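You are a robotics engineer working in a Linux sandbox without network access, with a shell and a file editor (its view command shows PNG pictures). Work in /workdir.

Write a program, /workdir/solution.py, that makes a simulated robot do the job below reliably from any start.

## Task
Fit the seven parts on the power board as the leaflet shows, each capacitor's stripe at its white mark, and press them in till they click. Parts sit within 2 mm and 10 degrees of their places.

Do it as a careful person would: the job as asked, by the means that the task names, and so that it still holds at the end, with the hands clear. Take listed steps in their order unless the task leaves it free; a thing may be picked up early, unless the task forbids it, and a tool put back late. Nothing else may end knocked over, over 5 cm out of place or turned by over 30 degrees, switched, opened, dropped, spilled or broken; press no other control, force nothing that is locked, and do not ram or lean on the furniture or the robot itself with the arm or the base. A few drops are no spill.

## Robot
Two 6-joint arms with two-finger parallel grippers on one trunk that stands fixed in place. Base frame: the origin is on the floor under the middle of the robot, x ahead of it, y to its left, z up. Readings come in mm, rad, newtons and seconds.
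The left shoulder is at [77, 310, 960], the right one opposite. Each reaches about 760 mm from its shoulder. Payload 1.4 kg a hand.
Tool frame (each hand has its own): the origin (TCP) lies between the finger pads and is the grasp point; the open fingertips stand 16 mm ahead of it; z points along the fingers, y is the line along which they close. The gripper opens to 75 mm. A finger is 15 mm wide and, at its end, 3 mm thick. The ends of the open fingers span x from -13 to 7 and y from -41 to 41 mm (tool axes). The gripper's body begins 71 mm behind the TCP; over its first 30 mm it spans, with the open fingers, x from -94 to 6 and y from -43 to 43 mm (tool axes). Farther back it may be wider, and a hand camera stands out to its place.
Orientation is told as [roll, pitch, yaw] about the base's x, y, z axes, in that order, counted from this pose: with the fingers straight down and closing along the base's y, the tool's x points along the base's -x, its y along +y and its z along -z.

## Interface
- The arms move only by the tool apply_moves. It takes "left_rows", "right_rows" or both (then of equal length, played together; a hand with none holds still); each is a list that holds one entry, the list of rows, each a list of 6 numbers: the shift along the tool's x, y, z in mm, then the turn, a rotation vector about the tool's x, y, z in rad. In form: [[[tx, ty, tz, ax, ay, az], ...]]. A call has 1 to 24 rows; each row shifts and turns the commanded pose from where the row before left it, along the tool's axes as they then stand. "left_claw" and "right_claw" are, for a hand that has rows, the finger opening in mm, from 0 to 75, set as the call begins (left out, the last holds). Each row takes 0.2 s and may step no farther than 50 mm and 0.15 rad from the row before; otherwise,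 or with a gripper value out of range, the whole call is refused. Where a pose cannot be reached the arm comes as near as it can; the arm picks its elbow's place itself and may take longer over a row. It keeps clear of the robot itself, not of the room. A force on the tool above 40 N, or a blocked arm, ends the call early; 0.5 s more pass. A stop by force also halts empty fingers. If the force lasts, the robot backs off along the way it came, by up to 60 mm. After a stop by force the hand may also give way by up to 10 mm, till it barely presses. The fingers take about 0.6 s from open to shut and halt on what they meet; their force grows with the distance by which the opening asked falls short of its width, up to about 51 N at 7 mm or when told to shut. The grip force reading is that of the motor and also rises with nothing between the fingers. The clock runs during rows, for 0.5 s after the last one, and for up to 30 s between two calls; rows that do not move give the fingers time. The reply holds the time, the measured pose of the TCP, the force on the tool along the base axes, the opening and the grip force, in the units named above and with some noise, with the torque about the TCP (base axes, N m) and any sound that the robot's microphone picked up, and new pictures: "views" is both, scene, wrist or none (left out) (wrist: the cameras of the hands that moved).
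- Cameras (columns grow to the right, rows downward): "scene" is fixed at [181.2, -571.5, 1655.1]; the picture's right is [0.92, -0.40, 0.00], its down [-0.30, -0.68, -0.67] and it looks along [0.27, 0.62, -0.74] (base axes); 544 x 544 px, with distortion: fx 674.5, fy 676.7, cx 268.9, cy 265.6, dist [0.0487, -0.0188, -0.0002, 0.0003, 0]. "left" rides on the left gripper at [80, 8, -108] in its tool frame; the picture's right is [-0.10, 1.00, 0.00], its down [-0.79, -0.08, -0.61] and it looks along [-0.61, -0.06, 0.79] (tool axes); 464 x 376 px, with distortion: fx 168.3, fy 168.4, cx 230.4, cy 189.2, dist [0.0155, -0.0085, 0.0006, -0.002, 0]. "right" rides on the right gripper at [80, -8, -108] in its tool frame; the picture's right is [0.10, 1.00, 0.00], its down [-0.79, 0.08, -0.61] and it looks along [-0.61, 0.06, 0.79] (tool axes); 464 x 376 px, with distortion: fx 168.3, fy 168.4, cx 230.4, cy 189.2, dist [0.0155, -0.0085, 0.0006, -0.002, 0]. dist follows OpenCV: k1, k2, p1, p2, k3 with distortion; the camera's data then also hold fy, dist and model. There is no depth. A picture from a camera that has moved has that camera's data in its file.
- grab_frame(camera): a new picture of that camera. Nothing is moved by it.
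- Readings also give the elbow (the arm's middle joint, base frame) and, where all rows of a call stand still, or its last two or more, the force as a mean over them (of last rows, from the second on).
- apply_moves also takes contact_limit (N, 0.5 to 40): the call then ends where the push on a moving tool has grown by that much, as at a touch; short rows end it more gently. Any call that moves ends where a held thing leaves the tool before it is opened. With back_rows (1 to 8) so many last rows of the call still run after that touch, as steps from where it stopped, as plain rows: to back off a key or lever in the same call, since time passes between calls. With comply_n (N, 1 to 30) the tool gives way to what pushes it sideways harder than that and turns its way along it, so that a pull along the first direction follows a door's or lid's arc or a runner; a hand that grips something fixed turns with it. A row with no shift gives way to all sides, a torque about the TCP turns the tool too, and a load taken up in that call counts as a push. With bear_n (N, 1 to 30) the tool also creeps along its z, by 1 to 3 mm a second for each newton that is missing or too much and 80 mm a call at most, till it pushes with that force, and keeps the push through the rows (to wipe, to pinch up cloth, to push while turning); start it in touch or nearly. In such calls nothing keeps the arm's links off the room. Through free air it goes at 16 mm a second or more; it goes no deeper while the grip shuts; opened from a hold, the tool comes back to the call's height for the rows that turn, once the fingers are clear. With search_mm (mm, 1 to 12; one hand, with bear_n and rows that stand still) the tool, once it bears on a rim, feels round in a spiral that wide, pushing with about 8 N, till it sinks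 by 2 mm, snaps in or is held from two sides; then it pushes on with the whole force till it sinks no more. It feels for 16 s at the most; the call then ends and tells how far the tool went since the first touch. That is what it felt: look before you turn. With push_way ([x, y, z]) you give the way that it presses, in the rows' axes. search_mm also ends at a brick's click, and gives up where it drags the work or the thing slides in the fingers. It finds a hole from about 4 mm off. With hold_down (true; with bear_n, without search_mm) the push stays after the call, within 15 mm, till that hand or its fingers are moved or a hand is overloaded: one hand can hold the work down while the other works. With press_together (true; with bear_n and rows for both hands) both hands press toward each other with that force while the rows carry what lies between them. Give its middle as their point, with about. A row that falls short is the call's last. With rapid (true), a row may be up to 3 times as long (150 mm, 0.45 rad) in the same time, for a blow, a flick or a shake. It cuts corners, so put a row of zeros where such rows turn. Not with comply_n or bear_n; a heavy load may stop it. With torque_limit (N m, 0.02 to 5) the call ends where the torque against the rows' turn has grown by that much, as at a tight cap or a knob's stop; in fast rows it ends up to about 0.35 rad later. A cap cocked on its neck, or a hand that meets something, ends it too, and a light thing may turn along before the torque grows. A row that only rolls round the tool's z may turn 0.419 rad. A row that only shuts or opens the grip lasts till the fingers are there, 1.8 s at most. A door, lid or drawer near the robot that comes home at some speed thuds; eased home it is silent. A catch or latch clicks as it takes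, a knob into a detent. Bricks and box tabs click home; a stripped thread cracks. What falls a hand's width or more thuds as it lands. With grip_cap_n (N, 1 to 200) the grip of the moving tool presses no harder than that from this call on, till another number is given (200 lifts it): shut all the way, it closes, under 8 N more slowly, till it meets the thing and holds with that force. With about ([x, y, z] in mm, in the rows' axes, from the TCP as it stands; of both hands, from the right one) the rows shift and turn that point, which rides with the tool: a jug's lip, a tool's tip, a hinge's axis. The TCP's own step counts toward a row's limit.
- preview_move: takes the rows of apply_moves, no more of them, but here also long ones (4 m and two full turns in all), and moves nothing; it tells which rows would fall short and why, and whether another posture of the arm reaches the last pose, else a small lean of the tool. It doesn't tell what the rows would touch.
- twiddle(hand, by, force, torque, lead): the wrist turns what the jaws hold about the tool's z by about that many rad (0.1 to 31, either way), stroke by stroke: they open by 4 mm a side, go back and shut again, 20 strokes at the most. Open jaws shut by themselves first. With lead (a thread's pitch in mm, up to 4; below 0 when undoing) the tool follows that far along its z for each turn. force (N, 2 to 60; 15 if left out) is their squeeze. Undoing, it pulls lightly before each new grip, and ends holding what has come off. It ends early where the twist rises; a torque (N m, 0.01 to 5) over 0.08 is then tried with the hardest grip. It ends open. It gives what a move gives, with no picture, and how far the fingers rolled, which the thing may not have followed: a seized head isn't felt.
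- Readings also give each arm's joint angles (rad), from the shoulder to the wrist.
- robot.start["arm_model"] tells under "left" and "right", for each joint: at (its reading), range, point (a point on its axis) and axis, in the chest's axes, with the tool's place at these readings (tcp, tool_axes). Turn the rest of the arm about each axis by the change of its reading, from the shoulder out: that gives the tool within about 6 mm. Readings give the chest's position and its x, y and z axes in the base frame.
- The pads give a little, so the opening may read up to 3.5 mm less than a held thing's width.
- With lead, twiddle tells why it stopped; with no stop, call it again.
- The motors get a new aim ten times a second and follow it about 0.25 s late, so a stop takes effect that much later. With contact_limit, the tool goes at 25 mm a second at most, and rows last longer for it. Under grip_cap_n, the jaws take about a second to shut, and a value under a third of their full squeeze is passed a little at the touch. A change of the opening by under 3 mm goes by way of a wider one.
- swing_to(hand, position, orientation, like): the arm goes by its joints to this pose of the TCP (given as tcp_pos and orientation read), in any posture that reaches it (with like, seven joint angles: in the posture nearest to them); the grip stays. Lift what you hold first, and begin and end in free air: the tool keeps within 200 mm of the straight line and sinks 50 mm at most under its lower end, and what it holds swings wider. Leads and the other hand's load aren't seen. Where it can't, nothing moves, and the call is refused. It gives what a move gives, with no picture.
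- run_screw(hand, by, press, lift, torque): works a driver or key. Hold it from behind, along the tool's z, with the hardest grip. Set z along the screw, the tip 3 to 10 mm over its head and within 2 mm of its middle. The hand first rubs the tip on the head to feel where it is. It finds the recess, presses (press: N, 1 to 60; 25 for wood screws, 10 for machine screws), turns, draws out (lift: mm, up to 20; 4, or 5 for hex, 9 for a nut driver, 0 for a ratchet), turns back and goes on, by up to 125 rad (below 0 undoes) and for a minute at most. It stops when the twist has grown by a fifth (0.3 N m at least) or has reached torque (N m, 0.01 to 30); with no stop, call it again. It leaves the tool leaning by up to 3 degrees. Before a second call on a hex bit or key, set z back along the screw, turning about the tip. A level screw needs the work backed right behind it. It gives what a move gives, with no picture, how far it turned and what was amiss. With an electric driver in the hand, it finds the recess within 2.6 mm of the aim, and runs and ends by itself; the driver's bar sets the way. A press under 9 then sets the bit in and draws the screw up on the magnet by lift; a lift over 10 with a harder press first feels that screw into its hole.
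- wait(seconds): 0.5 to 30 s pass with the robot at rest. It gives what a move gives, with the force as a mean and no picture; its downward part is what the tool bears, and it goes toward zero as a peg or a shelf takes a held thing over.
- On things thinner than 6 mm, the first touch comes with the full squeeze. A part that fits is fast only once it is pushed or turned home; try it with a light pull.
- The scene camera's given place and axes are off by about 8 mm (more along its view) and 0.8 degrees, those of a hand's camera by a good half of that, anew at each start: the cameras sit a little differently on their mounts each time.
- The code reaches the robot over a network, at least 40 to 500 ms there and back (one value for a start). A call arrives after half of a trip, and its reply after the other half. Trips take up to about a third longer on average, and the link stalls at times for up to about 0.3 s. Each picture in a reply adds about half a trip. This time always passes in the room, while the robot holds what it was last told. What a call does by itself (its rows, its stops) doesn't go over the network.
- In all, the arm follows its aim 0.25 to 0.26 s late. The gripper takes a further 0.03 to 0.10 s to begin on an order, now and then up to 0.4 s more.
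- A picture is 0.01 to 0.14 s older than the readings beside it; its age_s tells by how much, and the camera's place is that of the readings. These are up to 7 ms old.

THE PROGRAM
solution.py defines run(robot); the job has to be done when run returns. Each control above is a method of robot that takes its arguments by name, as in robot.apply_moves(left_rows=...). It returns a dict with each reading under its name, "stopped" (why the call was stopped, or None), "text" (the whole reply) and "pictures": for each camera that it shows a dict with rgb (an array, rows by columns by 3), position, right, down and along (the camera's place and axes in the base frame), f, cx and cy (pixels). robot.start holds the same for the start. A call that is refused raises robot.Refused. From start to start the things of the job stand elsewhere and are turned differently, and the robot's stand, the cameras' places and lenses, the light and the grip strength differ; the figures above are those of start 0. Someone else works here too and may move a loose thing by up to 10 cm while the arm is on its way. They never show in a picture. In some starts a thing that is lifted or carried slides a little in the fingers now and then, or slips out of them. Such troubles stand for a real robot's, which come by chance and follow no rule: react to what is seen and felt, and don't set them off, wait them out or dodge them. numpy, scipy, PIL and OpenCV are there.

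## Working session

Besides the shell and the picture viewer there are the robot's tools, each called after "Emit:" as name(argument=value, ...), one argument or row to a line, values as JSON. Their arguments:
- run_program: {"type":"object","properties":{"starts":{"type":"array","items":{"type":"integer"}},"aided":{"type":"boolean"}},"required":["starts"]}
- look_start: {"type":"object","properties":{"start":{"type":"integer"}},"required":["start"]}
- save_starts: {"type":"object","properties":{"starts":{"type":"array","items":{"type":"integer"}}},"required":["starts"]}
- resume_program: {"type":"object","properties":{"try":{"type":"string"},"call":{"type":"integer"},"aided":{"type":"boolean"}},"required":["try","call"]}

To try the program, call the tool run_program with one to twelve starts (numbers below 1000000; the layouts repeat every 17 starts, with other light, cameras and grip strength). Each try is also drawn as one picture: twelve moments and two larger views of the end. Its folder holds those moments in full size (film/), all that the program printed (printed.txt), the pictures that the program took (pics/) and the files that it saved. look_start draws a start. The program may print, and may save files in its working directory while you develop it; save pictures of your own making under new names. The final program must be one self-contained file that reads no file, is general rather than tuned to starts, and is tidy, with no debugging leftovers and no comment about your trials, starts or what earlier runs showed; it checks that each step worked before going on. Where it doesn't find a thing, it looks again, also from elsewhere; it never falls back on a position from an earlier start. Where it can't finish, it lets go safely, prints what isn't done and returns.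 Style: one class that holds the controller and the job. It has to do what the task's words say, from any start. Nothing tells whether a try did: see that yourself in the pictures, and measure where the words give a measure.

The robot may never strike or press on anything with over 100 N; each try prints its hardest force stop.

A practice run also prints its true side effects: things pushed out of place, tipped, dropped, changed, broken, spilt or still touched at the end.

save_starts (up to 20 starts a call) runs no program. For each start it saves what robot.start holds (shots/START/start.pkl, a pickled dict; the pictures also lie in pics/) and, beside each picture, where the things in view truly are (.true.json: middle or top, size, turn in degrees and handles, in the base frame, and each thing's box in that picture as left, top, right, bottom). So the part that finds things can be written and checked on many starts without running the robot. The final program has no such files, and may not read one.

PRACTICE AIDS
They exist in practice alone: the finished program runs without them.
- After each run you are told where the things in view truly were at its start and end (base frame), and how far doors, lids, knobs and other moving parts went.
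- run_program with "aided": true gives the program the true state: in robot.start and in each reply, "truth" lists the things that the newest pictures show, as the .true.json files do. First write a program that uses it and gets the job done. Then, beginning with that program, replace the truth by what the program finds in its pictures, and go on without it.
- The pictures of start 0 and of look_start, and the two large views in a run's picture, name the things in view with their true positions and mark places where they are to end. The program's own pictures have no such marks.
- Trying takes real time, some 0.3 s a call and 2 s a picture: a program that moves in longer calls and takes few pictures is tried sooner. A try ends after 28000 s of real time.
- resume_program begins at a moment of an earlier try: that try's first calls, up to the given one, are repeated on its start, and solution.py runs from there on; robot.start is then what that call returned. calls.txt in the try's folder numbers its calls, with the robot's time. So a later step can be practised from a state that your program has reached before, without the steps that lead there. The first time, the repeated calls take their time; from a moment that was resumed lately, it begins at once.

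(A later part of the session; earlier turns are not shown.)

View /tmp/m.png

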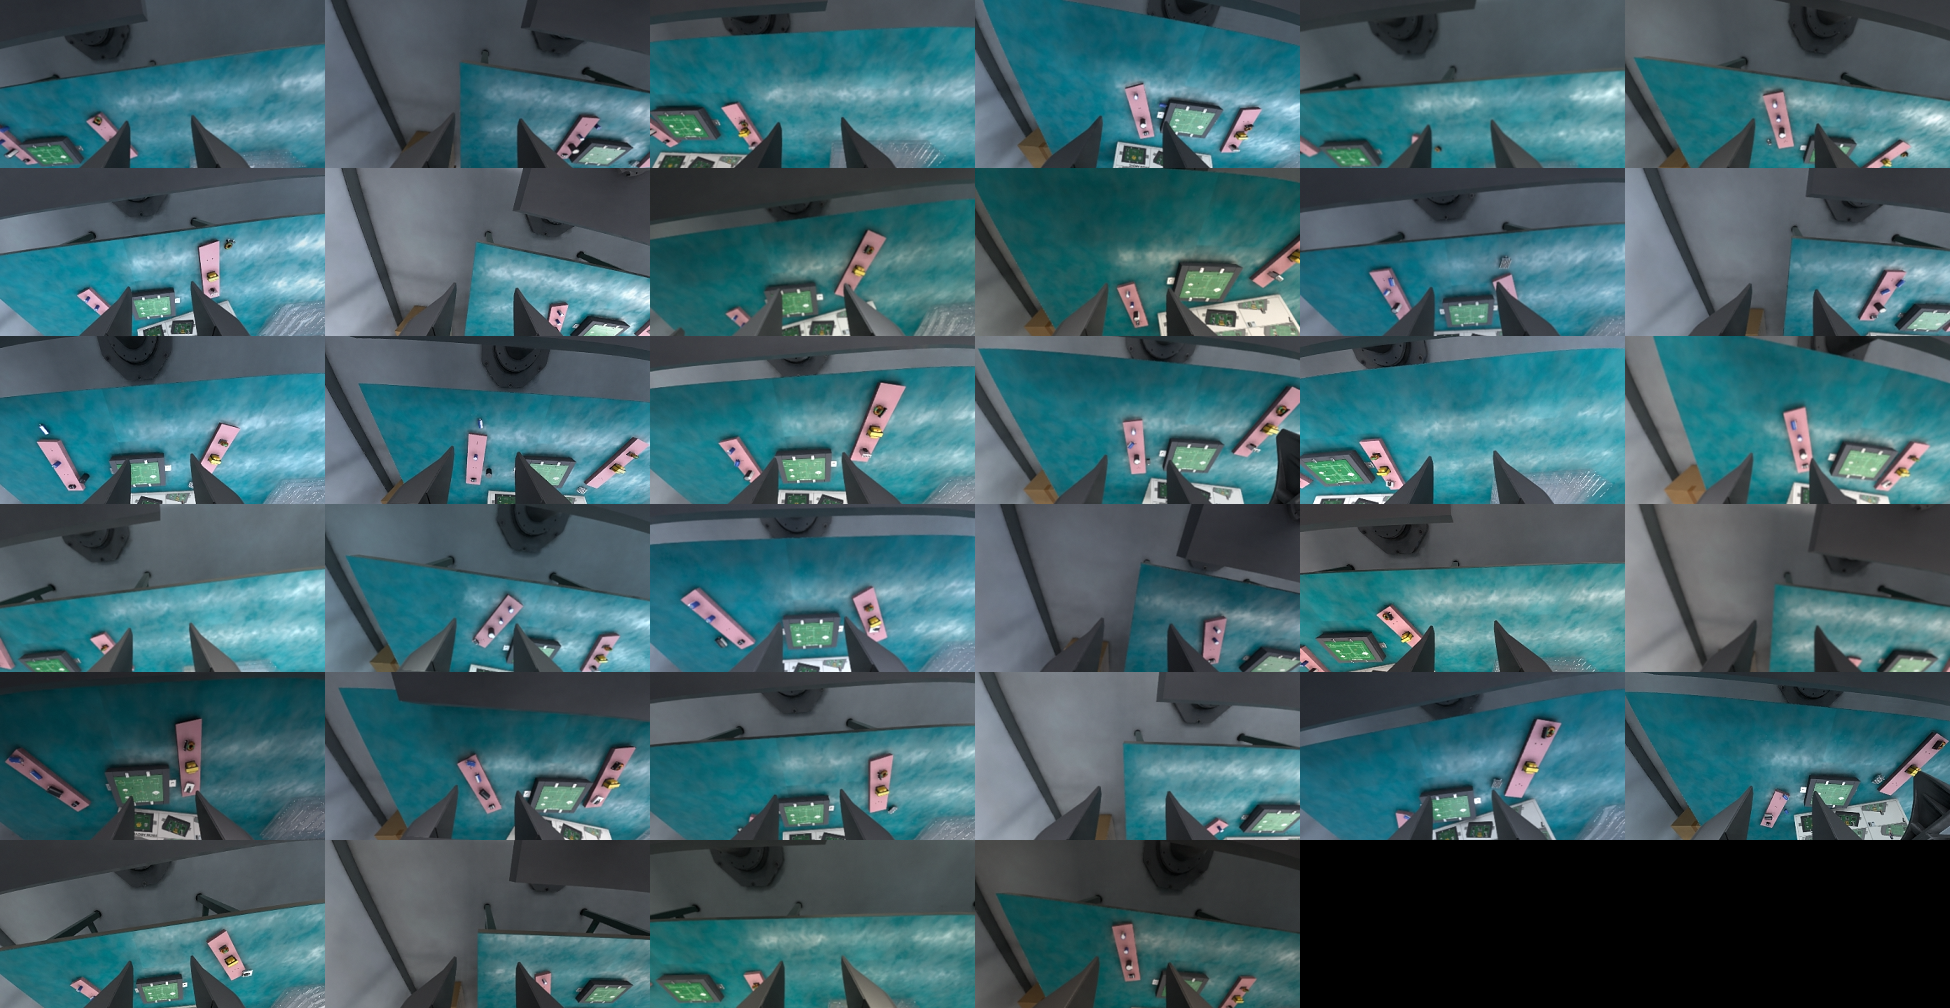

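```bash
cd /workdir; ls; ls dev src runs; wc -l src/* dev/*.py
```

```text
dev
pics
runs
shots
solution.py
src
start0
dev:
b8.pkl
b8b.pkl
base0.py
base1.py
bfit.py
build.py
cal7.pkl
camu.py
dbg.py
ex.py
fake.py
lay.py
lib.py
mont.py
p1.py
p2.py
p3.py
p4.py
rec.py
t1.py
t10.py
t11.py
t12.py
t13.py
t14.py
t15.py
t16.py
t17.py
t18.py
t19.py
t2.py
t20.py
t3.py
t4.py
t5.py
t6.py
t7.py
t8.py
t9.py

runs:
002_start5
003_start0
004_start16
005_start8
006_start25
006_start42
006_start59
006_start8
007_start25
007_start42
007_start59
007_start8
008_start16
008_start33
008_start50
008_start67
008_start84
009_start25
009_start4
009_start42
009_start59
009_start76
009_start8

src:
00_head.py
10_cam.py
20_hand.py
30_parts.py
40_fit.py
50_rig.py
60_plan.py
80_job.py
   188 src/00_head.py
   158 src/10_cam.py
    60 src/20_hand.py
   115 src/30_parts.py
   178 src/40_fit.py
   189 src/50_rig.py
   135 src/60_plan.py
     7 src/80_job.py
    37 dev/base0.py
    86 dev/base1.py
    70 dev/bfit.py
     8 dev/build.py
    13 dev/camu.py
    10 dev/dbg.py
    34 dev/ex.py
    31 dev/fake.py
     7 dev/lay.py
    26 dev/lib.py
    15 dev/mont.py
    37 dev/p1.py
    31 dev/p2.py
    54 dev/p3.py
    62 dev/p4.py
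    11 dev/rec.py
    29 dev/t1.py
    43 dev/t10.py
    16 dev/t11.py
    17 dev/t12.py
    20 dev/t13.py
    22 dev/t14.py
    25 dev/t15.py
     7 dev/t16.py
    15 dev/t17.py
    10 dev/t18.py
    13 dev/t19.py
     8 dev/t2.py
    17 dev/t20.py
    10 dev/t3.py
    13 dev/t4.py
    14 dev/t5.py
    34 dev/t6.py
    25 dev/t7.py
    26 dev/t8.py
    10 dev/t9.py
  1936 total
```

```bash
cd /workdir; cat src/00_head.py src/10_cam.py src/20_hand.py
```

```text
"""Fits the seven parts on the power board.

The hands' cameras find the board, whose print also calibrates the arms. Each part is found by fitting
a model of it to the pictures, picked up, passed to the other hand where it lies the wrong way, set
into its holes and pressed home. Lengths are in mm, angles in rad, poses are 4x4 matrices.
"""
import functools
import itertools
import math
from types import SimpleNamespace as Record

import cv2
import numpy as np
from numpy.linalg import inv, norm
from scipy.spatial.transform import Rotation

cv2.setNumThreads(1)
DEG = math.pi / 180
UP = np.array([0.0, 0.0, 1.0])
TABLE_Z, BLOCK_Z, BOARD_Z = 760.0, 776.0, 791.6


# ---------------------------------------------------------------- geometry

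def turn(vector):
    return cv2.Rodrigues(np.array(vector, float))[0]


def turn_of(matrix):
    return cv2.Rodrigues(np.ascontiguousarray(matrix[:3, :3]))[0].ravel()


def rot_x(a):
    c, s = math.cos(a), math.sin(a)
    return np.array([[1, 0, 0], [0, c, -s], [0, s, c]])


def rot_y(a):
    c, s = math.cos(a), math.sin(a)
    return np.array([[c, 0, s], [0, 1, 0], [-s, 0, c]])


def rot_z(a):
    c, s = math.cos(a), math.sin(a)
    return np.array([[c, -s, 0], [s, c, 0], [0, 0, 1]])


def pose(rotation=None, place=(0, 0, 0)):
    result = np.eye(4)
    result[:3, 3] = place
    if rotation is not None:
        result[:3, :3] = rotation
    return result


def shift(x=0.0, y=0.0, z=0.0):
    return pose(None, (x, y, z))


def twist(six):
    return pose(turn(six[3:]), six[:3])


def twist_of(frame):
    return np.r_[frame[:3, 3], turn_of(frame)]


def carry(frame, points):
    return np.asarray(points) @ frame[:3, :3].T + frame[:3, 3]


def unit(vector):
    return np.asarray(vector) / (norm(vector) + 1e-12)


def skew(v):
    return np.array([[0, -v[2], v[1]], [v[2], 0, -v[0]], [-v[1], v[0], 0]])


def line(start, end, step=40.0, angle=0.13):
    """Poses along the straight way from start to end."""
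    way, spin = end[:3, 3] - start[:3, 3], turn_of(start[:3, :3].T @ end[:3, :3])
    count = max(1, math.ceil(max(norm(way) / step, norm(spin) / angle)))
    return [pose(start[:3, :3] @ turn(spin * k / count), start[:3, 3] + way * k / count)
            for k in range(1, count + 1)]


# ---------------------------------------------------------------- the arms

SIDE = {"left": 1, "right": -1}
OTHER = {"left": "right", "right": "left"}
DOWN = np.diag([-1.0, 1.0, -1.0])
ROOT = {hand: np.array([60.0, 300.0 * side, 960.0]) for hand, side in SIDE.items()}
WRIST_TO_TCP = np.array([44.0, 0.0, 166.3])
UPPER_ARM, FOREARM, FOREARM_BEND = 264.0, math.hypot(245, 60), math.atan2(60, 245)
LOWEST = np.array([-2.5, -1.536, 0.26, -1.536, -1.536, -2.059])
HIGHEST = np.array([2.5, 2.059, 3.054, 1.536, 1.536, 2.059])
DEAD_BAND = np.array([0.0045, 0.013, 0.009, 0.008, 0.005, 0.006])
PLAY = 0.003
# Spread and usual value of an arm's unknowns: joint zeros, sag per N m, play, base pose, camera mount.
SPREAD = np.r_[[0.03] * 6, 1e-5, 3e-4, 8e-4, 2e-3, 2e-3, 2e-3, 1e-3, [4e-4] * 5,
               [2.0] * 3, [0.008] * 3, 4.0, 4.0, 8.0, [0.01] * 3]
USUAL = np.r_[[0] * 6, 0, 5e-4, 1.7e-3, 5.5e-3, 6e-3, 6e-3, -2.8e-3, -5e-4, 0, 0, -7e-4, -8e-4, [0] * 12]


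def tool_pose(place, yaw=0.0, pitch=0.0, roll=0.0):
    """The fingers point down, then lean forward by pitch, and the whole is turned by yaw."""
    return pose(rot_z(yaw) @ rot_y(-pitch) @ rot_x(roll) @ DOWN, place)


def chain(hand, q):
    """A point on each joint's axis, the axes, and the tool's pose."""
    yaw = rot_z(q[0])
    upper, fore, wrist = yaw @ rot_y(q[1]), yaw @ rot_y(q[1] + q[2] - math.pi / 2), yaw @ rot_y(sum(q[1:4]) - math.pi)
    shoulder = ROOT[hand] + 20 * yaw[:, 0]
    elbow = shoulder + UPPER_ARM * upper[:, 2]
    knuckle = elbow + fore @ (245, 0, 60)
    centre = knuckle - 74 * wrist[:, 2]
    tool = wrist @ rot_x(q[4]) @ rot_z(q[5]) @ DOWN
    points = np.array([ROOT[hand], shoulder, elbow, knuckle, centre, centre])
    axes = np.array([UP, yaw[:, 1], yaw[:, 1], yaw[:, 1], wrist[:, 0], -tool[:, 2]])
    return points, axes, pose(tool, centre + tool @ WRIST_TO_TCP)


def forward(hand, q):
    return chain(hand, q)[2]


def inverse(hand, frame, margin=0.0):
    """The joint angles of a tool pose; None where the arm can't take it with that margin to its stops."""
    x, y, z = frame[:3, 3] - frame[:3, :3] @ WRIST_TO_TCP - ROOT[hand]
    yaw = math.atan2(y, x)
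    m = rot_z(-yaw) @ frame[:3, :3] @ DOWN
    pitch = math.atan2(m[0, 2], m[2, 2])
    out, high = math.hypot(x, y) + 74 * math.sin(pitch) - 20, z + 74 * math.cos(pitch)
    bend = (out * out + high * high - UPPER_ARM ** 2 - FOREARM ** 2) / (2 * UPPER_ARM * FOREARM)
    if abs(bend) > 1:
        return None
    bend = math.acos(bend)
    lean = math.atan2(out, high) - math.atan2(FOREARM * math.sin(bend), UPPER_ARM + FOREARM * math.cos(bend))
    elbow = bend + FOREARM_BEND
    q = np.array([yaw, lean, elbow, pitch + math.pi - lean - elbow,
                  -math.asin(max(-1.0, min(1.0, m[1, 2]))), math.atan2(m[1, 0], m[1, 1])])
    return q if (q >= LOWEST + margin).all() and (q <= HIGHEST - margin).all() else None


def jacobian(hand, q, point):
    """How a point on the tool shifts and how the tool turns with each joint."""
    points, axes, _ = chain(hand, q)
    return np.vstack([np.cross(axes, point - points).T, axes.T])


def gravity_torque(hand, q):
    points, axes, tool = chain(hand, q)
    masses = np.array([1.4, 1.0, 0.45, 0.35, 0.55]) * 9.81e-3
    centres = np.array([(points[1] + points[2]) / 2, (points[2] + points[3]) / 2, 0.3 * points[3] + 0.7 * points[4],
                        points[4] + 10 * tool[:3, 2], points[4] + tool[:3, :3] @ (8, 0, 75)])
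    borne = np.triu(np.ones((6, 6)))[:, 1:] * masses
    lever = borne @ centres - borne.sum(1)[:, None] * points
    return lever[:, 0] * axes[:, 1] - lever[:, 1] * axes[:, 0]


def joint_error(hand, unknowns, q, slack):
    """By how much the links stand off their motors' readings."""
    return unknowns[:6] + unknowns[6:12] * gravity_torque(hand, q) + unknowns[12:18] * slack


def base_error(hand, unknowns):
    return pose(None, ROOT[hand]) @ twist(unknowns[18:24]) @ pose(None, -ROOT[hand])


def true_pose(hand, unknowns, q, slack):
    return base_error(hand, unknowns) @ forward(hand, q + joint_error(hand, unknowns, q, slack))


def joint_line(hand, start, end, step=45.0, angle=0.14):
    """Joint angles along the straight way in joint space, near enough to each other for one row each."""
    count = max(1, math.ceil(abs(end - start).max() / angle))
    while True:
        way = [start + (end - start) * k / count for k in range(count + 1)]
        frames = [forward(hand, q) for q in way]
        longest = max(max(norm(a[:3, 3] - b[:3, 3]) / step, norm(turn_of(a[:3, :3].T @ b[:3, :3])) / angle)
                      for a, b in zip(frames, frames[1:]))
        if longest <= 1:
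            return way[1:]
        count = max(count + 1, int(count * longest))


# ---------------------------------------------------------------- cameras

def blur(image, sigma):
    return cv2.GaussianBlur(image, (0, 0), sigma)


def make_lens(picture):
    """A camera's inner data, with the ray of every pixel."""
    matrix = np.array([[picture["f"], 0, picture["cx"]], [0, picture["fy"], picture["cy"]], [0, 0, 1.0]])
    dist = np.array(picture["dist"], float)
    rows, columns = picture["rgb"].shape[:2]
    grid = np.dstack(np.meshgrid(np.arange(columns), np.arange(rows))).reshape(-1, 1, 2).astype(float)
    rays = cv2.undistortPointsIter(grid, matrix, dist, None, None, (3, 20, 1e-6))
    return Record(matrix=matrix, dist=dist, f=picture["f"], size=(columns, rows),
                  rays=rays.reshape(rows, columns, 2).astype(np.float32))


def camera_pose(picture):
    axes = np.c_[picture["right"], picture["down"], picture["along"]]
    return pose(Rotation.from_matrix(axes).as_matrix(), picture["position"])


def project(lens, camera, points):
    """Pixels of points; those behind the camera or far to its side get a place outside the picture."""
    local = (np.reshape(points, (-1, 3)) - camera[:3, 3]) @ camera[:3, :3]
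    depth = np.maximum(local[:, 2], 1e-3)
    x, y = local[:, 0] / depth, local[:, 1] / depth
    k1, k2, p1, p2, k3 = lens.dist
    r = np.minimum(x * x + y * y, 3.6)
    gain = 1 + r * (k1 + r * (k2 + r * k3))
    pixels = np.c_[x * gain + 2 * p1 * x * y + p2 * (r + 2 * x * x), y * gain + p1 * (r + 2 * y * y) + 2 * p2 * x * y]
    pixels = pixels * lens.matrix[(0, 1), (0, 1)] + lens.matrix[:2, 2]
    pixels[r >= 3.6] = -999
    return pixels


def in_picture(lens, pixels, border=2):
    return ((pixels >= border) & (pixels <= np.array(lens.size) - 1 - border)).all(-1)


def fine_rays(lens, box, factor):
    """Rays through a grid that is factor times finer than the pixels of box (left, top, right, bottom)."""
    left, top, right, bottom = box
    return cv2.resize(lens.rays[top:bottom, left:right], None, fx=factor, fy=factor, interpolation=cv2.INTER_LINEAR)


def on_plane(rays, camera, height=0.0):
    """Where rays meet a level plane: x, y and depth."""
    r = camera[:3, :3].astype(np.float32)
    way = [rays[..., 0] * r[i, 0] + rays[..., 1] * r[i, 1] + r[i, 2] for i in range(3)]
    depth = np.float32(height - camera[2, 3]) / np.minimum(way[2], -1e-3)
    return depth * way[0] + np.float32(camera[0, 3]), depth * way[1] + np.float32(camera[1, 3]), depth


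def from_above(lens, camera, image, xs, ys, height):
    """The picture as a map of a level plane."""
    x, y = np.meshgrid(xs, ys)
    pixels = project(lens, camera, np.c_[x.ravel(), y.ravel(), np.full(x.size, height)])
    return cv2.remap(image, pixels.reshape(*x.shape, 2).astype(np.float32), None, cv2.INTER_LINEAR)


# ---------------------------------------------------------------- the board's print

PRINT_SCALE = 8
OUTLINES = [(0, 20, 31.7, 27.7), (-43, -26, 23.7, 15.7), (3, -26.3, 25.7, 16.3), (52.4, -28, 24, 14.8)]
RINGS = [(-44, 20, 11.85, 14.1), (44, 29, 7.35, 9.7), (44, 2, 7.35, 9.7)]
HOLES = [(-44, 25), (-44, 15), (-4, 30), (4, 30), (-9, 10), (9, 10), (44, 31.5), (44, 26.5), (44, 4.5), (44, -0.5),
         (-50.5, -26), (-35.5, -26), (-6, -27.5), (12, -27.5), (3, -32), (45, -28), (55, -28), (50, -32.5)]
CHIPS = [(-23, -8), (-18, -8), (27, -8), (27, 16), (27, 36)]


def draw_print():
    """The board's white print and pads, over 140 x 100 mm about its middle."""
    image = np.zeros((200 * PRINT_SCALE, 280 * PRINT_SCALE), np.uint8)

    def fill(points, shade):
        pixels = (np.array(points) + (70, 50)) * 2 * PRINT_SCALE - 0.5
        cv2.fillPoly(image, [np.round(pixels * 16).astype(np.int32)], shade, 8, 4)

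    def arc(u, v, radius, half=math.pi):
        return [(u + radius * math.sin(a), v - radius * math.cos(a)) for a in np.linspace(-half, half, 60)]

    def box(u, v, width, height):
        return [(u + a * width / 2, v + b * height / 2) for a, b in ((-1, -1), (1, -1), (1, 1), (-1, 1))]

    for u, v, width, height in OUTLINES:
        fill(box(u, v, width + 0.6, height + 0.6), 255)
        fill(box(u, v, width - 0.6, height - 0.6), 0)
    for u, v, radius, reach in RINGS:
        fill(arc(u, v, radius + 0.3), 255)
        fill(arc(u, v, radius - 0.3), 0)
        fill([(u, v)] + arc(u, v, reach, 55 * DEG), 255)
    for u, v in HOLES:
        fill(arc(u, v, 2.0), 170)
        fill(arc(u, v, 1.1), 0)
    for u, v in CHIPS:
        fill(box(u, v, 1.6, 3.2), 170)
    fill(arc(0, 3.5, 1.8), 190)
    return blur(cv2.resize(image, None, fx=0.5, fy=0.5, interpolation=cv2.INTER_AREA).astype(np.float32) / 255, 1.0)


PRINT = draw_print()


def search_print(lens, camera, red, reach, yaws, heights):
    """Coarse match of the print near where camera (its pose in the board's frame) expects it."""
    def detail(image):
        return blur(image, 1.2) - blur(image, 4)

    pattern = detail(cv2.resize(PRINT, (140, 100), interpolation=cv2.INTER_AREA))[10:-10, 6:-6]
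    xs, ys = np.arange(-64 - reach, 64 + reach) + 0.5, np.arange(-40 - reach, 40 + reach) + 0.5
    best = (-1.0, camera)
    for height, yaw in itertools.product(heights, yaws):
        trial = pose(rot_z(yaw), (0, 0, height)) @ camera
        seen = np.clip(detail(from_above(lens, trial, red, xs, ys, 0.0)), -0.03, 0.08)
        scores = cv2.matchTemplate(seen, pattern, cv2.TM_CCOEFF_NORMED)
        row, column = np.unravel_index(scores.argmax(), scores.shape)
        if scores.max() > best[0]:
            best = (scores.max(), shift(reach - column, reach - row) @ trial)
    return best[1]


def align_print(lens, camera, red, hidden, sigmas):
    """Refines the camera's pose in the board's frame. Gives it, its covariance and the match; None if unseen."""
    for sigma in np.repeat(sigmas, 2):
        u, v, depth = on_plane(lens.rays, camera)
        inside = (abs(u) < 64) & (abs(v) < 39) & ~hidden
        if inside.sum() < 500:
            return None
        left, top, width, height = cv2.boundingRect(inside.astype(np.uint8))
        crop = np.s_[top:top + height, left:left + width]
        mask = cv2.erode(inside[crop].astype(np.float32), np.ones((3, 3)), borderValue=0)
        near, wide, used = blur(mask, sigma) + 1e-6, blur(mask, 2 * sigma + 2) + 1e-6, mask > 0
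        if used.sum() < 300:
            return None

        def band(image):
            return (blur(image * mask, sigma) / near - blur(image * mask, 2 * sigma + 2) / wide)[used]

        u, v, _ = on_plane(fine_rays(lens, (left, top, left + width, top + height), 3), camera)
        drawn = cv2.remap(PRINT, (u + 70) * PRINT_SCALE - 0.5, (v + 50) * PRINT_SCALE - 0.5, cv2.INTER_LINEAR)
        drawn = blur(cv2.resize(drawn, (width, height), interpolation=cv2.INTER_AREA), 0.8)
        x, y, z = lens.rays[crop][..., 0], lens.rays[crop][..., 1], depth[crop]
        gy, gx = (g * np.float32(lens.f) for g in np.gradient(drawn))
        slopes = np.stack([band(s) for s in (gx / z, gy / z, -(gx * x + gy * y) / z, -gx * x * y - gy * (1 + y * y),
                                             gx * (1 + x * x) + gy * x * y, gy * x - gx * y)], 1).astype(float)
        expected, seen = band(drawn), band(red[crop])
        gain = expected @ seen / (expected @ expected + 1e-9)
        if gain < 0.02:
            return None
        miss = seen / gain - expected
        weight = 1 / (1 + (miss / 0.12) ** 2)
        normal = slopes.T @ (slopes * weight[:, None]) + 1e-6 * np.eye(6)
        camera = camera @ twist(np.linalg.solve(normal, slopes.T @ (miss * weight)))
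    match = expected @ seen / math.sqrt((expected @ expected) * (seen @ seen))
    return camera, inv(normal) * np.mean(weight * miss ** 2) * 40, match


# ---------------------------------------------------------------- the hand's shape, in its tool frame

TIP_Z, FLAT_X, PALM_Z = 15.5, 6.5, -62.0
FINGER_Z = np.array([PALM_Z, -52, -40, -30, -19, -9, 0, 6, 11, TIP_Z])
FINGER_BACK = np.array([-97, -82, -61, -49, -38, -28.5, -20, -14.5, -10, -5.5])
FINGER_THICK = np.array([23.5, 23.5, 19, 15, 10.5, 7, 4.7, 3.7, 3.2, 2.8])


def box_distance(points, half):
    beyond = abs(points) - half
    return norm(np.maximum(beyond, 0), axis=-1) + np.minimum(beyond.max(-1), 0)


def box_points(half, spacing):
    """Points on the faces of a box about the origin."""
    grid = np.array(list(itertools.product(*(np.linspace(-h, h, math.ceil(2 * h / spacing) + 1) for h in half))))
    return grid[box_distance(grid, np.array(half)) > -1e-6]


def hand_boxes(hand, opening):
    """Middles and half sizes of the palm, the motor, the camera's stalk and the camera."""
    side = SIDE[hand]
    return (np.array([(-45, 0, -82), (-44, 0, -150), (28, 4 * side, -118), (81, 8 * side, -114)], float),
            np.array([(52, max(46, opening / 2 + 24), 20), (29, 29, 50), (45, 9, 7), (15, 12, 15)], float))


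def finger_distance(points, opening):
    x, y, z = points[..., 0], abs(points[..., 1]) - opening / 2, points[..., 2]
    along = np.maximum(z - TIP_Z, PALM_Z - z)
    flat, back = x - FLAT_X, (np.interp(z, FINGER_Z, FINGER_BACK) - x) * 0.72
    across = np.maximum(-y, (y - np.interp(z, FINGER_Z, FINGER_THICK)) * 0.95)
    beyond = np.stack([np.maximum(along, back), flat, across], -1)
    return norm(np.maximum(beyond, 0), axis=-1) + np.minimum(beyond.max(-1), 0)


def hand_distance(points, hand, opening):
    middles, halves = hand_boxes(hand, opening)
    return np.minimum(finger_distance(points, opening), box_distance(points[..., None, :] - middles, halves).min(-1))


def finger_points(opening):
    x = FLAT_X + (FINGER_BACK - FLAT_X) * np.array([0, 0.33, 0.67, 1])[:, None, None]
    y = (opening / 2 + FINGER_THICK * np.array([0, 1, 0, 1])[:, None]) * np.array([1, 1, -1, -1])[:, None]
    return np.stack(np.broadcast_arrays(x, y, FINGER_Z), -1).reshape(-1, 3)


@functools.lru_cache(None)
def hand_points(hand, opening):
    boxes = [middle + box_points(half, 36) for middle, half in zip(*hand_boxes(hand, opening))]
    return np.vstack([finger_points(opening)] + boxes)


def arm_balls(hand, q):
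    """Middles and radii of balls that cover the arm from its shoulder to its wrist."""
    _, shoulder, elbow, knuckle, wrist, _ = chain(hand, q)[0]
    middles = np.vstack([np.linspace(shoulder, elbow, 5), np.linspace(elbow, knuckle, 6)[1:],
                         (knuckle + wrist) / 2, wrist])
    return middles, np.array([55, 50, 50, 50, 62, 58, 52, 48, 46, 48, 48, 44.0])
```

```bash
cd /workdir; cat src/30_parts.py src/40_fit.py
```

```text
# ---------------------------------------------------------------- the parts

# Each material's usual colour, and how much its brightness and its hue vary from face to face.
MATERIALS = dict(black=((0.16, 0.16, 0.18), 0.10, 0.02), blue=((0.16, 0.25, 0.55), 0.12, 0.08),
                 white=((0.75, 0.75, 0.75), 0.18, 0.03), metal=((0.58, 0.59, 0.61), 0.22, 0.03),
                 yellow=((0.68, 0.56, 0.10), 0.16, 0.12), red=((0.6, 0.15, 0.1), 0.12, 0.08),
                 copper=((0.42, 0.22, 0.08), 0.13, 0.07), green=((0.18, 0.36, 0.17), 0.12, 0.07),
                 pink=((0.68, 0.48, 0.55), 0.2, 0.08))
OPPONENT = np.array([[1 / 3, 1 / 3, 1 / 3], [0.5, 0, -0.5], [-0.25, 0.5, -0.25]], np.float32)
PIN_LENGTH = 5.0
FACES = 16


def slab(material, x, y, z):
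    low, high = np.array([x, y, z], float).T
    return Record(material=material, axis=None, middle=(low + high) / 2, half=(high - low) / 2)


def rod(material, axis, middle, radius, length, stripe=0.0):
    half = np.full(3, float(radius))
    half[axis] = length / 2
    return Record(material=material, axis=axis, middle=np.array(middle, float), half=half, stripe=stripe)


def make_kind(name, solids, pins, bodies, widths, half_turn=False):
    """A part in its own frame: the origin is the middle of its seat and the axes are the board's.

    bodies are the boxes that bound it, widths tell which of them the jaws meet along each axis."""
    solids = solids + [rod("metal", 2, (x, y, -2.2), 0.55, 4.4) for x, y in pins]
    tips = np.array([(x, y, -PIN_LENGTH) for x, y in pins]).reshape(-1, 3)
    points = [tips]
    for body in bodies:
        surface = box_points(body.half, 5.5)
        if body.axis is not None:
            across = [k for k in range(3) if k != body.axis]
            surface[:, across] /= np.maximum(norm(surface[:, across], axis=1) / body.half[across[0]], 1)[:, None]
        points.append(surface + body.middle)
    points = np.vstack(points)
    low, high = points[len(tips):].min(0), points[len(tips):].max(0)
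    shades = [MATERIALS["white" if face >= 14 else solid.material] for solid in solids for face in range(FACES)]
    return Record(name=name, solids=solids, tips=tips, bodies=bodies, widths=widths, points=points,
                  half_turn=half_turn, middle=(low + high) / 2, half=(high - low) / 2, height=high[2],
                  radius=norm(points - (low + high) / 2, axis=1).max(),
                  round=len(bodies) == 1 and bodies[0].axis is not None,
                  colours=np.array([colour for colour, _, _ in shades]) @ OPPONENT.T,
                  spreads=np.array([(light, hue, hue * 0.6) for _, light, hue in shades]))


def capacitor(name, material, radius, height, pitch):
    can = rod(material, 2, (0, 0, height / 2), radius, height, stripe=36 * DEG)
    return make_kind(name, [can, rod("metal", 2, (0, 0, height - 0.4), 0.76 * radius, 1.0)],
                     [(0, -pitch / 2), (0, pitch / 2)], [can], None)


def barrel_jack():
    body, nose = slab("black", (-11, 8), (-6.5, 6.5), (0, 11)), rod("metal", 0, (9.4, 0, 6), 4.2, 3.2)
    solids = [body, nose, rod("black", 0, (10.6, 0, 6), 3.0, 1.0), slab("metal", (-8.6, -6.4), (-6.7, 6.7), (3, 11.2)),
              slab("white", (0.5, 4.5), (0.8, 2.4), (10, 11.1))]
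    return make_kind("barrel jack", solids, [(-7.4, 0), (2.6, 0), (-2.4, -4.5)], [body, nose], None)


def ring_choke():
    base = slab("black", (-11, 11), (-7, 7), (0, 3))
    solids = [base]
    for angle in np.arange(14) * 360 / 14:
        wound = abs(math.sin(angle * DEG)) > 0.3
        x, z = 6.8 * math.sin(angle * DEG), 13.3 + 6.8 * math.cos(angle * DEG)
        solids.append(rod("copper" if wound else "green", 1, (x, 0, z), 3.7 if wound else 2.9, 9 if wound else 7))
    return make_kind("ring choke", solids, [(-7.5, 0), (7.5, 0)], [base, rod("copper", 1, (0, 0, 13.3), 10.5, 10)],
                     None, half_turn=True)


def transformer():
    base, core = slab("black", (-13, 13), (-13, 13), (0, 3)), slab("black", (-14.8, 14.8), (-6.5, 6.5), (3.5, 24.8))
    winding = slab("yellow", (-10, 10), (-12, 12), (3.5, 20.5))
    solids = [base, core, winding, slab("yellow", (-15, 15), (-5, 5), (4, 25)), rod("red", 2, (0, -9.5, 20.6), 1.8, 0.8)]
    return make_kind("transformer", solids, [(-4, 10), (4, 10), (-9, -10), (9, -10)], [base, core, winding], None)


def heat_sink():
    chip = slab("black", (-5, 5), (-7.5, -2.7), (0, 13.5))
    solids = [slab("metal", (-12, 12), (-2.7, 0.3), (0, 27)), chip, slab("metal", (-5, 5), (-4, -2.7), (13.5, 20.5)),
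              rod("black", 1, (0, -4.8, 17.3), 2.6, 1.8)]
    solids += [slab("metal", (x - 0.7, x + 0.7), (0.3, 7.5), (0, 27)) for x in np.linspace(-11.3, 11.3, 6)]
    return make_kind("heat sink", solids, [(-9, -1.2), (9, -1.2), (0, -5.7)],
                     [slab("metal", (-12, 12), (-2.7, 7.5), (0, 27)), chip], None)


JACK, CHOKE, TRANSFORMER, HEAT_SINK = barrel_jack(), ring_choke(), transformer(), heat_sink()
SMALL_CAP = capacitor("small capacitor", "blue", 6.5, 21, 5)
LARGE_CAP = capacitor("large capacitor", "black", 11, 31, 10)
FOAM = slab("pink", (-28, 28), (-100, 100), (0, 16))
BLOCK = make_kind("block", [FOAM], [], [FOAM], None)
# The leaflet's steps: what goes where on the board.
LEAFLET = [(JACK, (52.4, -28)), (CHOKE, (-43, -26)), (SMALL_CAP, (44, 29)), (SMALL_CAP, (44, 2)),
           (TRANSFORMER, (0, 20)), (HEAT_SINK, (3, -26.3)), (LARGE_CAP, (-44, 20))]


def part_distance(kind, points):
    """Distance of points, given in the part's frame, from its body."""
    nearest = np.inf
    for body in kind.bodies:
        local, half = points - body.middle, body.half
        if body.axis is not None:
            across = [k for k in range(3) if k != body.axis]
            local = np.stack([norm(local[..., across], axis=-1), local[..., body.axis]], -1)
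            half = half[[across[0], body.axis]]
        nearest = np.minimum(nearest, box_distance(local, half))
    return nearest


def fixture(frame, half):
    return Record(pose=frame, back=inv(frame), half=np.array(half, float))


# ---------------------------------------------------------------- drawing a part and fitting it to pictures

def ray_ways(rays, camera):
    r = camera[:3, :3].astype(np.float32)
    return [rays[..., 0] * r[k, 0] + rays[..., 1] * r[k, 1] + r[k, 2] for k in range(3)]


def cast(solids, rays, camera):
    """Depth and face number where each ray meets the solids; camera is given in their frame."""
    way = ray_ways(rays, camera)
    per = [1 / np.where(abs(w) < 1e-6, np.float32(1e-6), w) for w in way]
    span = [abs(p) for p in per]
    depth, label = np.full(way[0].shape, np.inf, np.float32), np.full(way[0].shape, -1, np.int16)
    for number, solid in enumerate(solids):
        offset, half = (solid.middle - camera[:3, 3]).tolist(), solid.half.tolist()
        axes = range(3) if solid.axis is None else [solid.axis]
        enter = [offset[k] * per[k] - half[k] * span[k] for k in axes]
        leave = [near + 2 * half[k] * span[k] for near, k in zip(enter, axes)]
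        if solid.axis is not None:
            i, j = (k for k in range(3) if k != solid.axis)
            square = way[i] * way[i] + way[j] * way[j] + 1e-9
            aside = way[i] * offset[j] - way[j] * offset[i]
            inside = half[i] ** 2 * square - aside * aside
            middle, chord = (way[i] * offset[i] + way[j] * offset[j]) / square, np.sqrt(abs(inside)) / square
            chord = np.copysign(chord, inside)
            enter.append(middle - chord)
            leave.append(middle + chord)
        near = functools.reduce(np.maximum, enter)
        hit = np.nonzero((near < functools.reduce(np.minimum, leave)) & (near < depth) & (near > 0))
        if not len(hit[0]):
            continue
        near = near[hit]
        face = (near == enter[1][hit]).astype(np.int16)
        if solid.axis is None:
            face[near == enter[2][hit]] = 2
        else:
            if half[i] > 4:
                across = np.clip(aside[hit] / np.sqrt(square[hit]) / half[i], -0.99, 0.99)
                face += face * (3 * (across + 1)).astype(np.int16)
            if solid.stripe:
                x, y, z = (near * way[k][hit] - offset[k] for k in range(3))
                striped = (y * math.tan(solid.stripe) < -abs(x)) & (z > 0.01 - half[2])
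                face[striped] = 14 + (face[striped] > 0)
        depth[hit], label[hit] = near, face + number * FACES
    return depth, label


def finger_depth(rays, camera, opening, grow):
    """Depth at which rays meet the fingers, grown by a margin; camera is given in the tool's frame."""
    way, depth = np.stack(ray_ways(rays, camera), -1), np.full(rays.shape[:2], np.inf, np.float32)
    for side, (thick, slope, front) in itertools.product((1, -1), ((4.9, 0.16, TIP_Z), (2.5, 0.42, -5))):
        planes = np.array([(1, 0, 0, FLAT_X), (0, 0, 1, front), (0, 0, -1, 100), (-0.72, 0, 0.69, 14.6),
                           (0, -side, 0, -opening / 2), (0, side, slope, opening / 2 + thick)])
        rate = way @ planes[:, :3].T.astype(np.float32)
        reach = (planes[:, 3] + grow - planes[:, :3] @ camera[:3, 3]).astype(np.float32) / (rate + 1e-9)
        near, far = np.where(rate < 0, reach, 0).max(-1), np.where(rate < 0, np.inf, reach).min(-1)
        depth = np.where(near < far, np.minimum(depth, near), depth)
    return depth


def spread_over(image, known, sigma=1.5):
    """Fills in an image from its known pixels."""
    total = weight = 0
    known = known.astype(np.float32)
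    for scale, share in ((1, 1), (2.5, 1e-2), (8, 1e-4)):
        total = total + share * blur(image * known[..., None], sigma * scale)
        weight = weight + share * blur(known, sigma * scale)
    return (total + 1e-9 * image) / (weight[..., None] + 1e-9)


def make_shot(view, camera, centre, radius):
    """The piece of a picture about a ball, ready for fitting; None where the ball is out of the picture."""
    corners = project(view.lens, camera, centre + radius * BALL)
    if not in_picture(view.lens, project(view.lens, camera, centre), 6).all():
        return None
    corners = corners[corners[:, 0] != -999]
    left, top = np.maximum(corners.min(0) - 4, 0).astype(int)
    right, bottom = np.minimum(corners.max(0) + 5, view.lens.size).astype(int)
    crop = np.s_[top:bottom, left:right]
    rays = view.lens.rays[crop]
    return Record(view=view, camera=camera, crop=crop, rays=rays, f=view.lens.f,
                  fine=fine_rays(view.lens, (left, top, right, bottom), 2),
                  image=(view.rgb[crop] / view.white).astype(np.float32) @ OPPONENT.T,
                  ground=None, cover=np.full(rays.shape[:2], np.inf, np.float32), usable=np.ones(rays.shape[:2], bool))


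BALL = np.array([unit(way) for way in itertools.product((-1, 0, 1), repeat=3) if any(way)])
NOISE = np.array([0.06, 0.035, 0.025], np.float32)
SHARPNESS = 0.75


def compare(kind, frame, shot, soften=0.0, slopes=True):
    """Draws a part into a shot with the colours that fit best. Gives the cost and its normal equations."""
    camera = inv(frame) @ shot.camera
    depth, label = cast(kind.solids, shot.fine, camera)
    rows, columns = shot.rays.shape[:2]
    faces = np.unique(label)[1:] if label.min() < 0 else np.unique(label)
    if not len(faces):
        return Record(cost=1e6, normal=np.zeros((6, 6)), pull=np.zeros(6), area=0, miss=1.0)
    number = np.searchsorted(faces, label) + 1
    number[label < 0] = 0
    pixel = (np.arange(2 * rows)[:, None] // 2 * columns + np.arange(2 * columns) // 2) * (len(faces) + 1)
    shares = np.bincount((pixel + number).ravel(), minlength=rows * columns * (len(faces) + 1))
    shares = blur(shares.reshape(rows, columns, -1).astype(np.float32) / 4, math.hypot(SHARPNESS, soften))
    behind, shares = shares[..., :1], shares[..., 1:]
    depth = np.minimum(np.minimum(depth[::2, ::2], depth[1::2, 1::2]), np.minimum(depth[::2, 1::2], depth[1::2, ::2]))
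    hidden = (shot.cover < depth) | (shot.cover < np.inf) & (behind[..., 0] > 0.1)
    usable = blur((shot.usable & ~hidden).astype(np.float32), 0.5 + soften) > 0.85
    ground = shot.ground
    if ground is None:
        known = (behind[..., 0] > 0.98) & usable
        ground = np.where(known[..., None], shot.image, spread_over(shot.image, known))
    image, ground = (blur(a, soften) if soften else a for a in (shot.image, ground))
    near = usable & (behind[..., 0] < 0.995)
    share, wanted = shares[near], (image - behind * ground)[near]
    usual, stiff = kind.colours[faces], 6 * (NOISE / kind.spreads[faces]) ** 2
    weight = np.ones(len(share), np.float32)
    for _ in range(2):
        gram, target = share.T @ (share * weight[:, None]), (share * weight[:, None]).T @ wanted
        systems = gram + stiff.T[:, :, None] * np.eye(len(faces))
        colours = np.linalg.solve(systems, (target + stiff * usual).T[..., None])[..., 0].T.astype(np.float32)
        miss = (wanted - share @ colours) / NOISE
        weight = 1 / (1 + (miss ** 2).sum(1) / 6)
    unexplained = np.log1p((((image - ground)[near] / NOISE) ** 2).sum(1) / 6)
    cost = 6 * (-np.log(weight) - unexplained).sum() + (stiff * ((colours - usual) / NOISE) ** 2).sum()
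    result = Record(cost=cost, area=near.sum(), miss=float(-np.log(weight).mean()) if len(weight) else 1.0)
    result.drawn = (shares @ colours + behind * ground, usable)  #DBG
    if slopes:
        drawn = shares @ colours
        gy, gx = ((a - b * ground)[near] * (shot.f / NOISE)
                  for a, b in zip(np.gradient(drawn, axis=(0, 1)), np.gradient(1 - behind, axis=(0, 1))))
        solid = depth < np.inf
        z = (blur(np.where(solid, depth, 0), 1.0 + soften) / (blur(solid.astype(np.float32), 1.0 + soften) + 1e-12))[near]
        z = np.maximum(z, 20)[:, None]
        x, y = shot.rays[near].T[..., None]
        push = np.stack([gx / z, gy / z, -(gx * x + gy * y) / z], -1) @ shot.camera[:3, :3].T
        lever = carry(shot.camera, np.c_[x * z, y * z, z]) - carry(frame, kind.middle)
        slope = -np.concatenate([push, np.cross(lever[:, None], push)], -1)
        result.normal, result.pull = np.zeros((6, 6)), np.zeros(6)
        for k in range(3):
            weighted = slope[:, k] * weight[:, None]
            shared = share.T @ weighted
            result.normal += slope[:, k].T @ weighted - shared.T @ np.linalg.solve(systems[k], shared)
            result.pull += weighted.T @ miss[:, k]
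    return result


def nudged(kind, frame, step):
    """A part's pose after a small shift and a turn about its middle, both along the world's axes."""
    middle = carry(frame, kind.middle)
    return pose(None, middle + step[:3]) @ pose(turn(step[3:])) @ pose(None, -middle) @ frame


def apart(kind, frame, other):
    """The step that takes a part from the pose other to the pose frame."""
    return np.r_[carry(frame, kind.middle) - carry(other, kind.middle), turn_of(frame[:3, :3] @ other[:3, :3].T)]


def refine(kind, frame, shots, expected, trust, softens=(1.5, 0.8, 0, 0, 0)):
    """Fits a part's pose to shots. trust is the information that ties it to the pose expected."""
    for soften in softens:
        fits = [compare(kind, frame, shot, soften) for shot in shots]
        share = 0.15 / (1 + soften ** 2)
        normal = share * sum(fit.normal for fit in fits) + trust
        pull = share * sum(fit.pull for fit in fits) - trust @ apart(kind, frame, expected)
        step = np.linalg.solve(normal + np.diag([0.05] * 3 + [10] * 3), pull)
        frame = nudged(kind, frame, 1.3 * step / max(1, norm(step[:3]) / 3, norm(step[3:]) / 0.2))
    fits = [compare(kind, frame, shot, slopes=False) for shot in shots]
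    off, area = apart(kind, frame, expected), sum(fit.area for fit in fits)
    return Record(kind=kind, pose=frame, information=normal, area=area,
                  cost=sum(fit.cost for fit in fits) + off @ trust @ off / 0.15,
                  miss=sum(fit.miss * fit.area for fit in fits) / area if area else 9.0)


def trusting(*spreads):
    return np.diag(1 / np.square(spreads))
```

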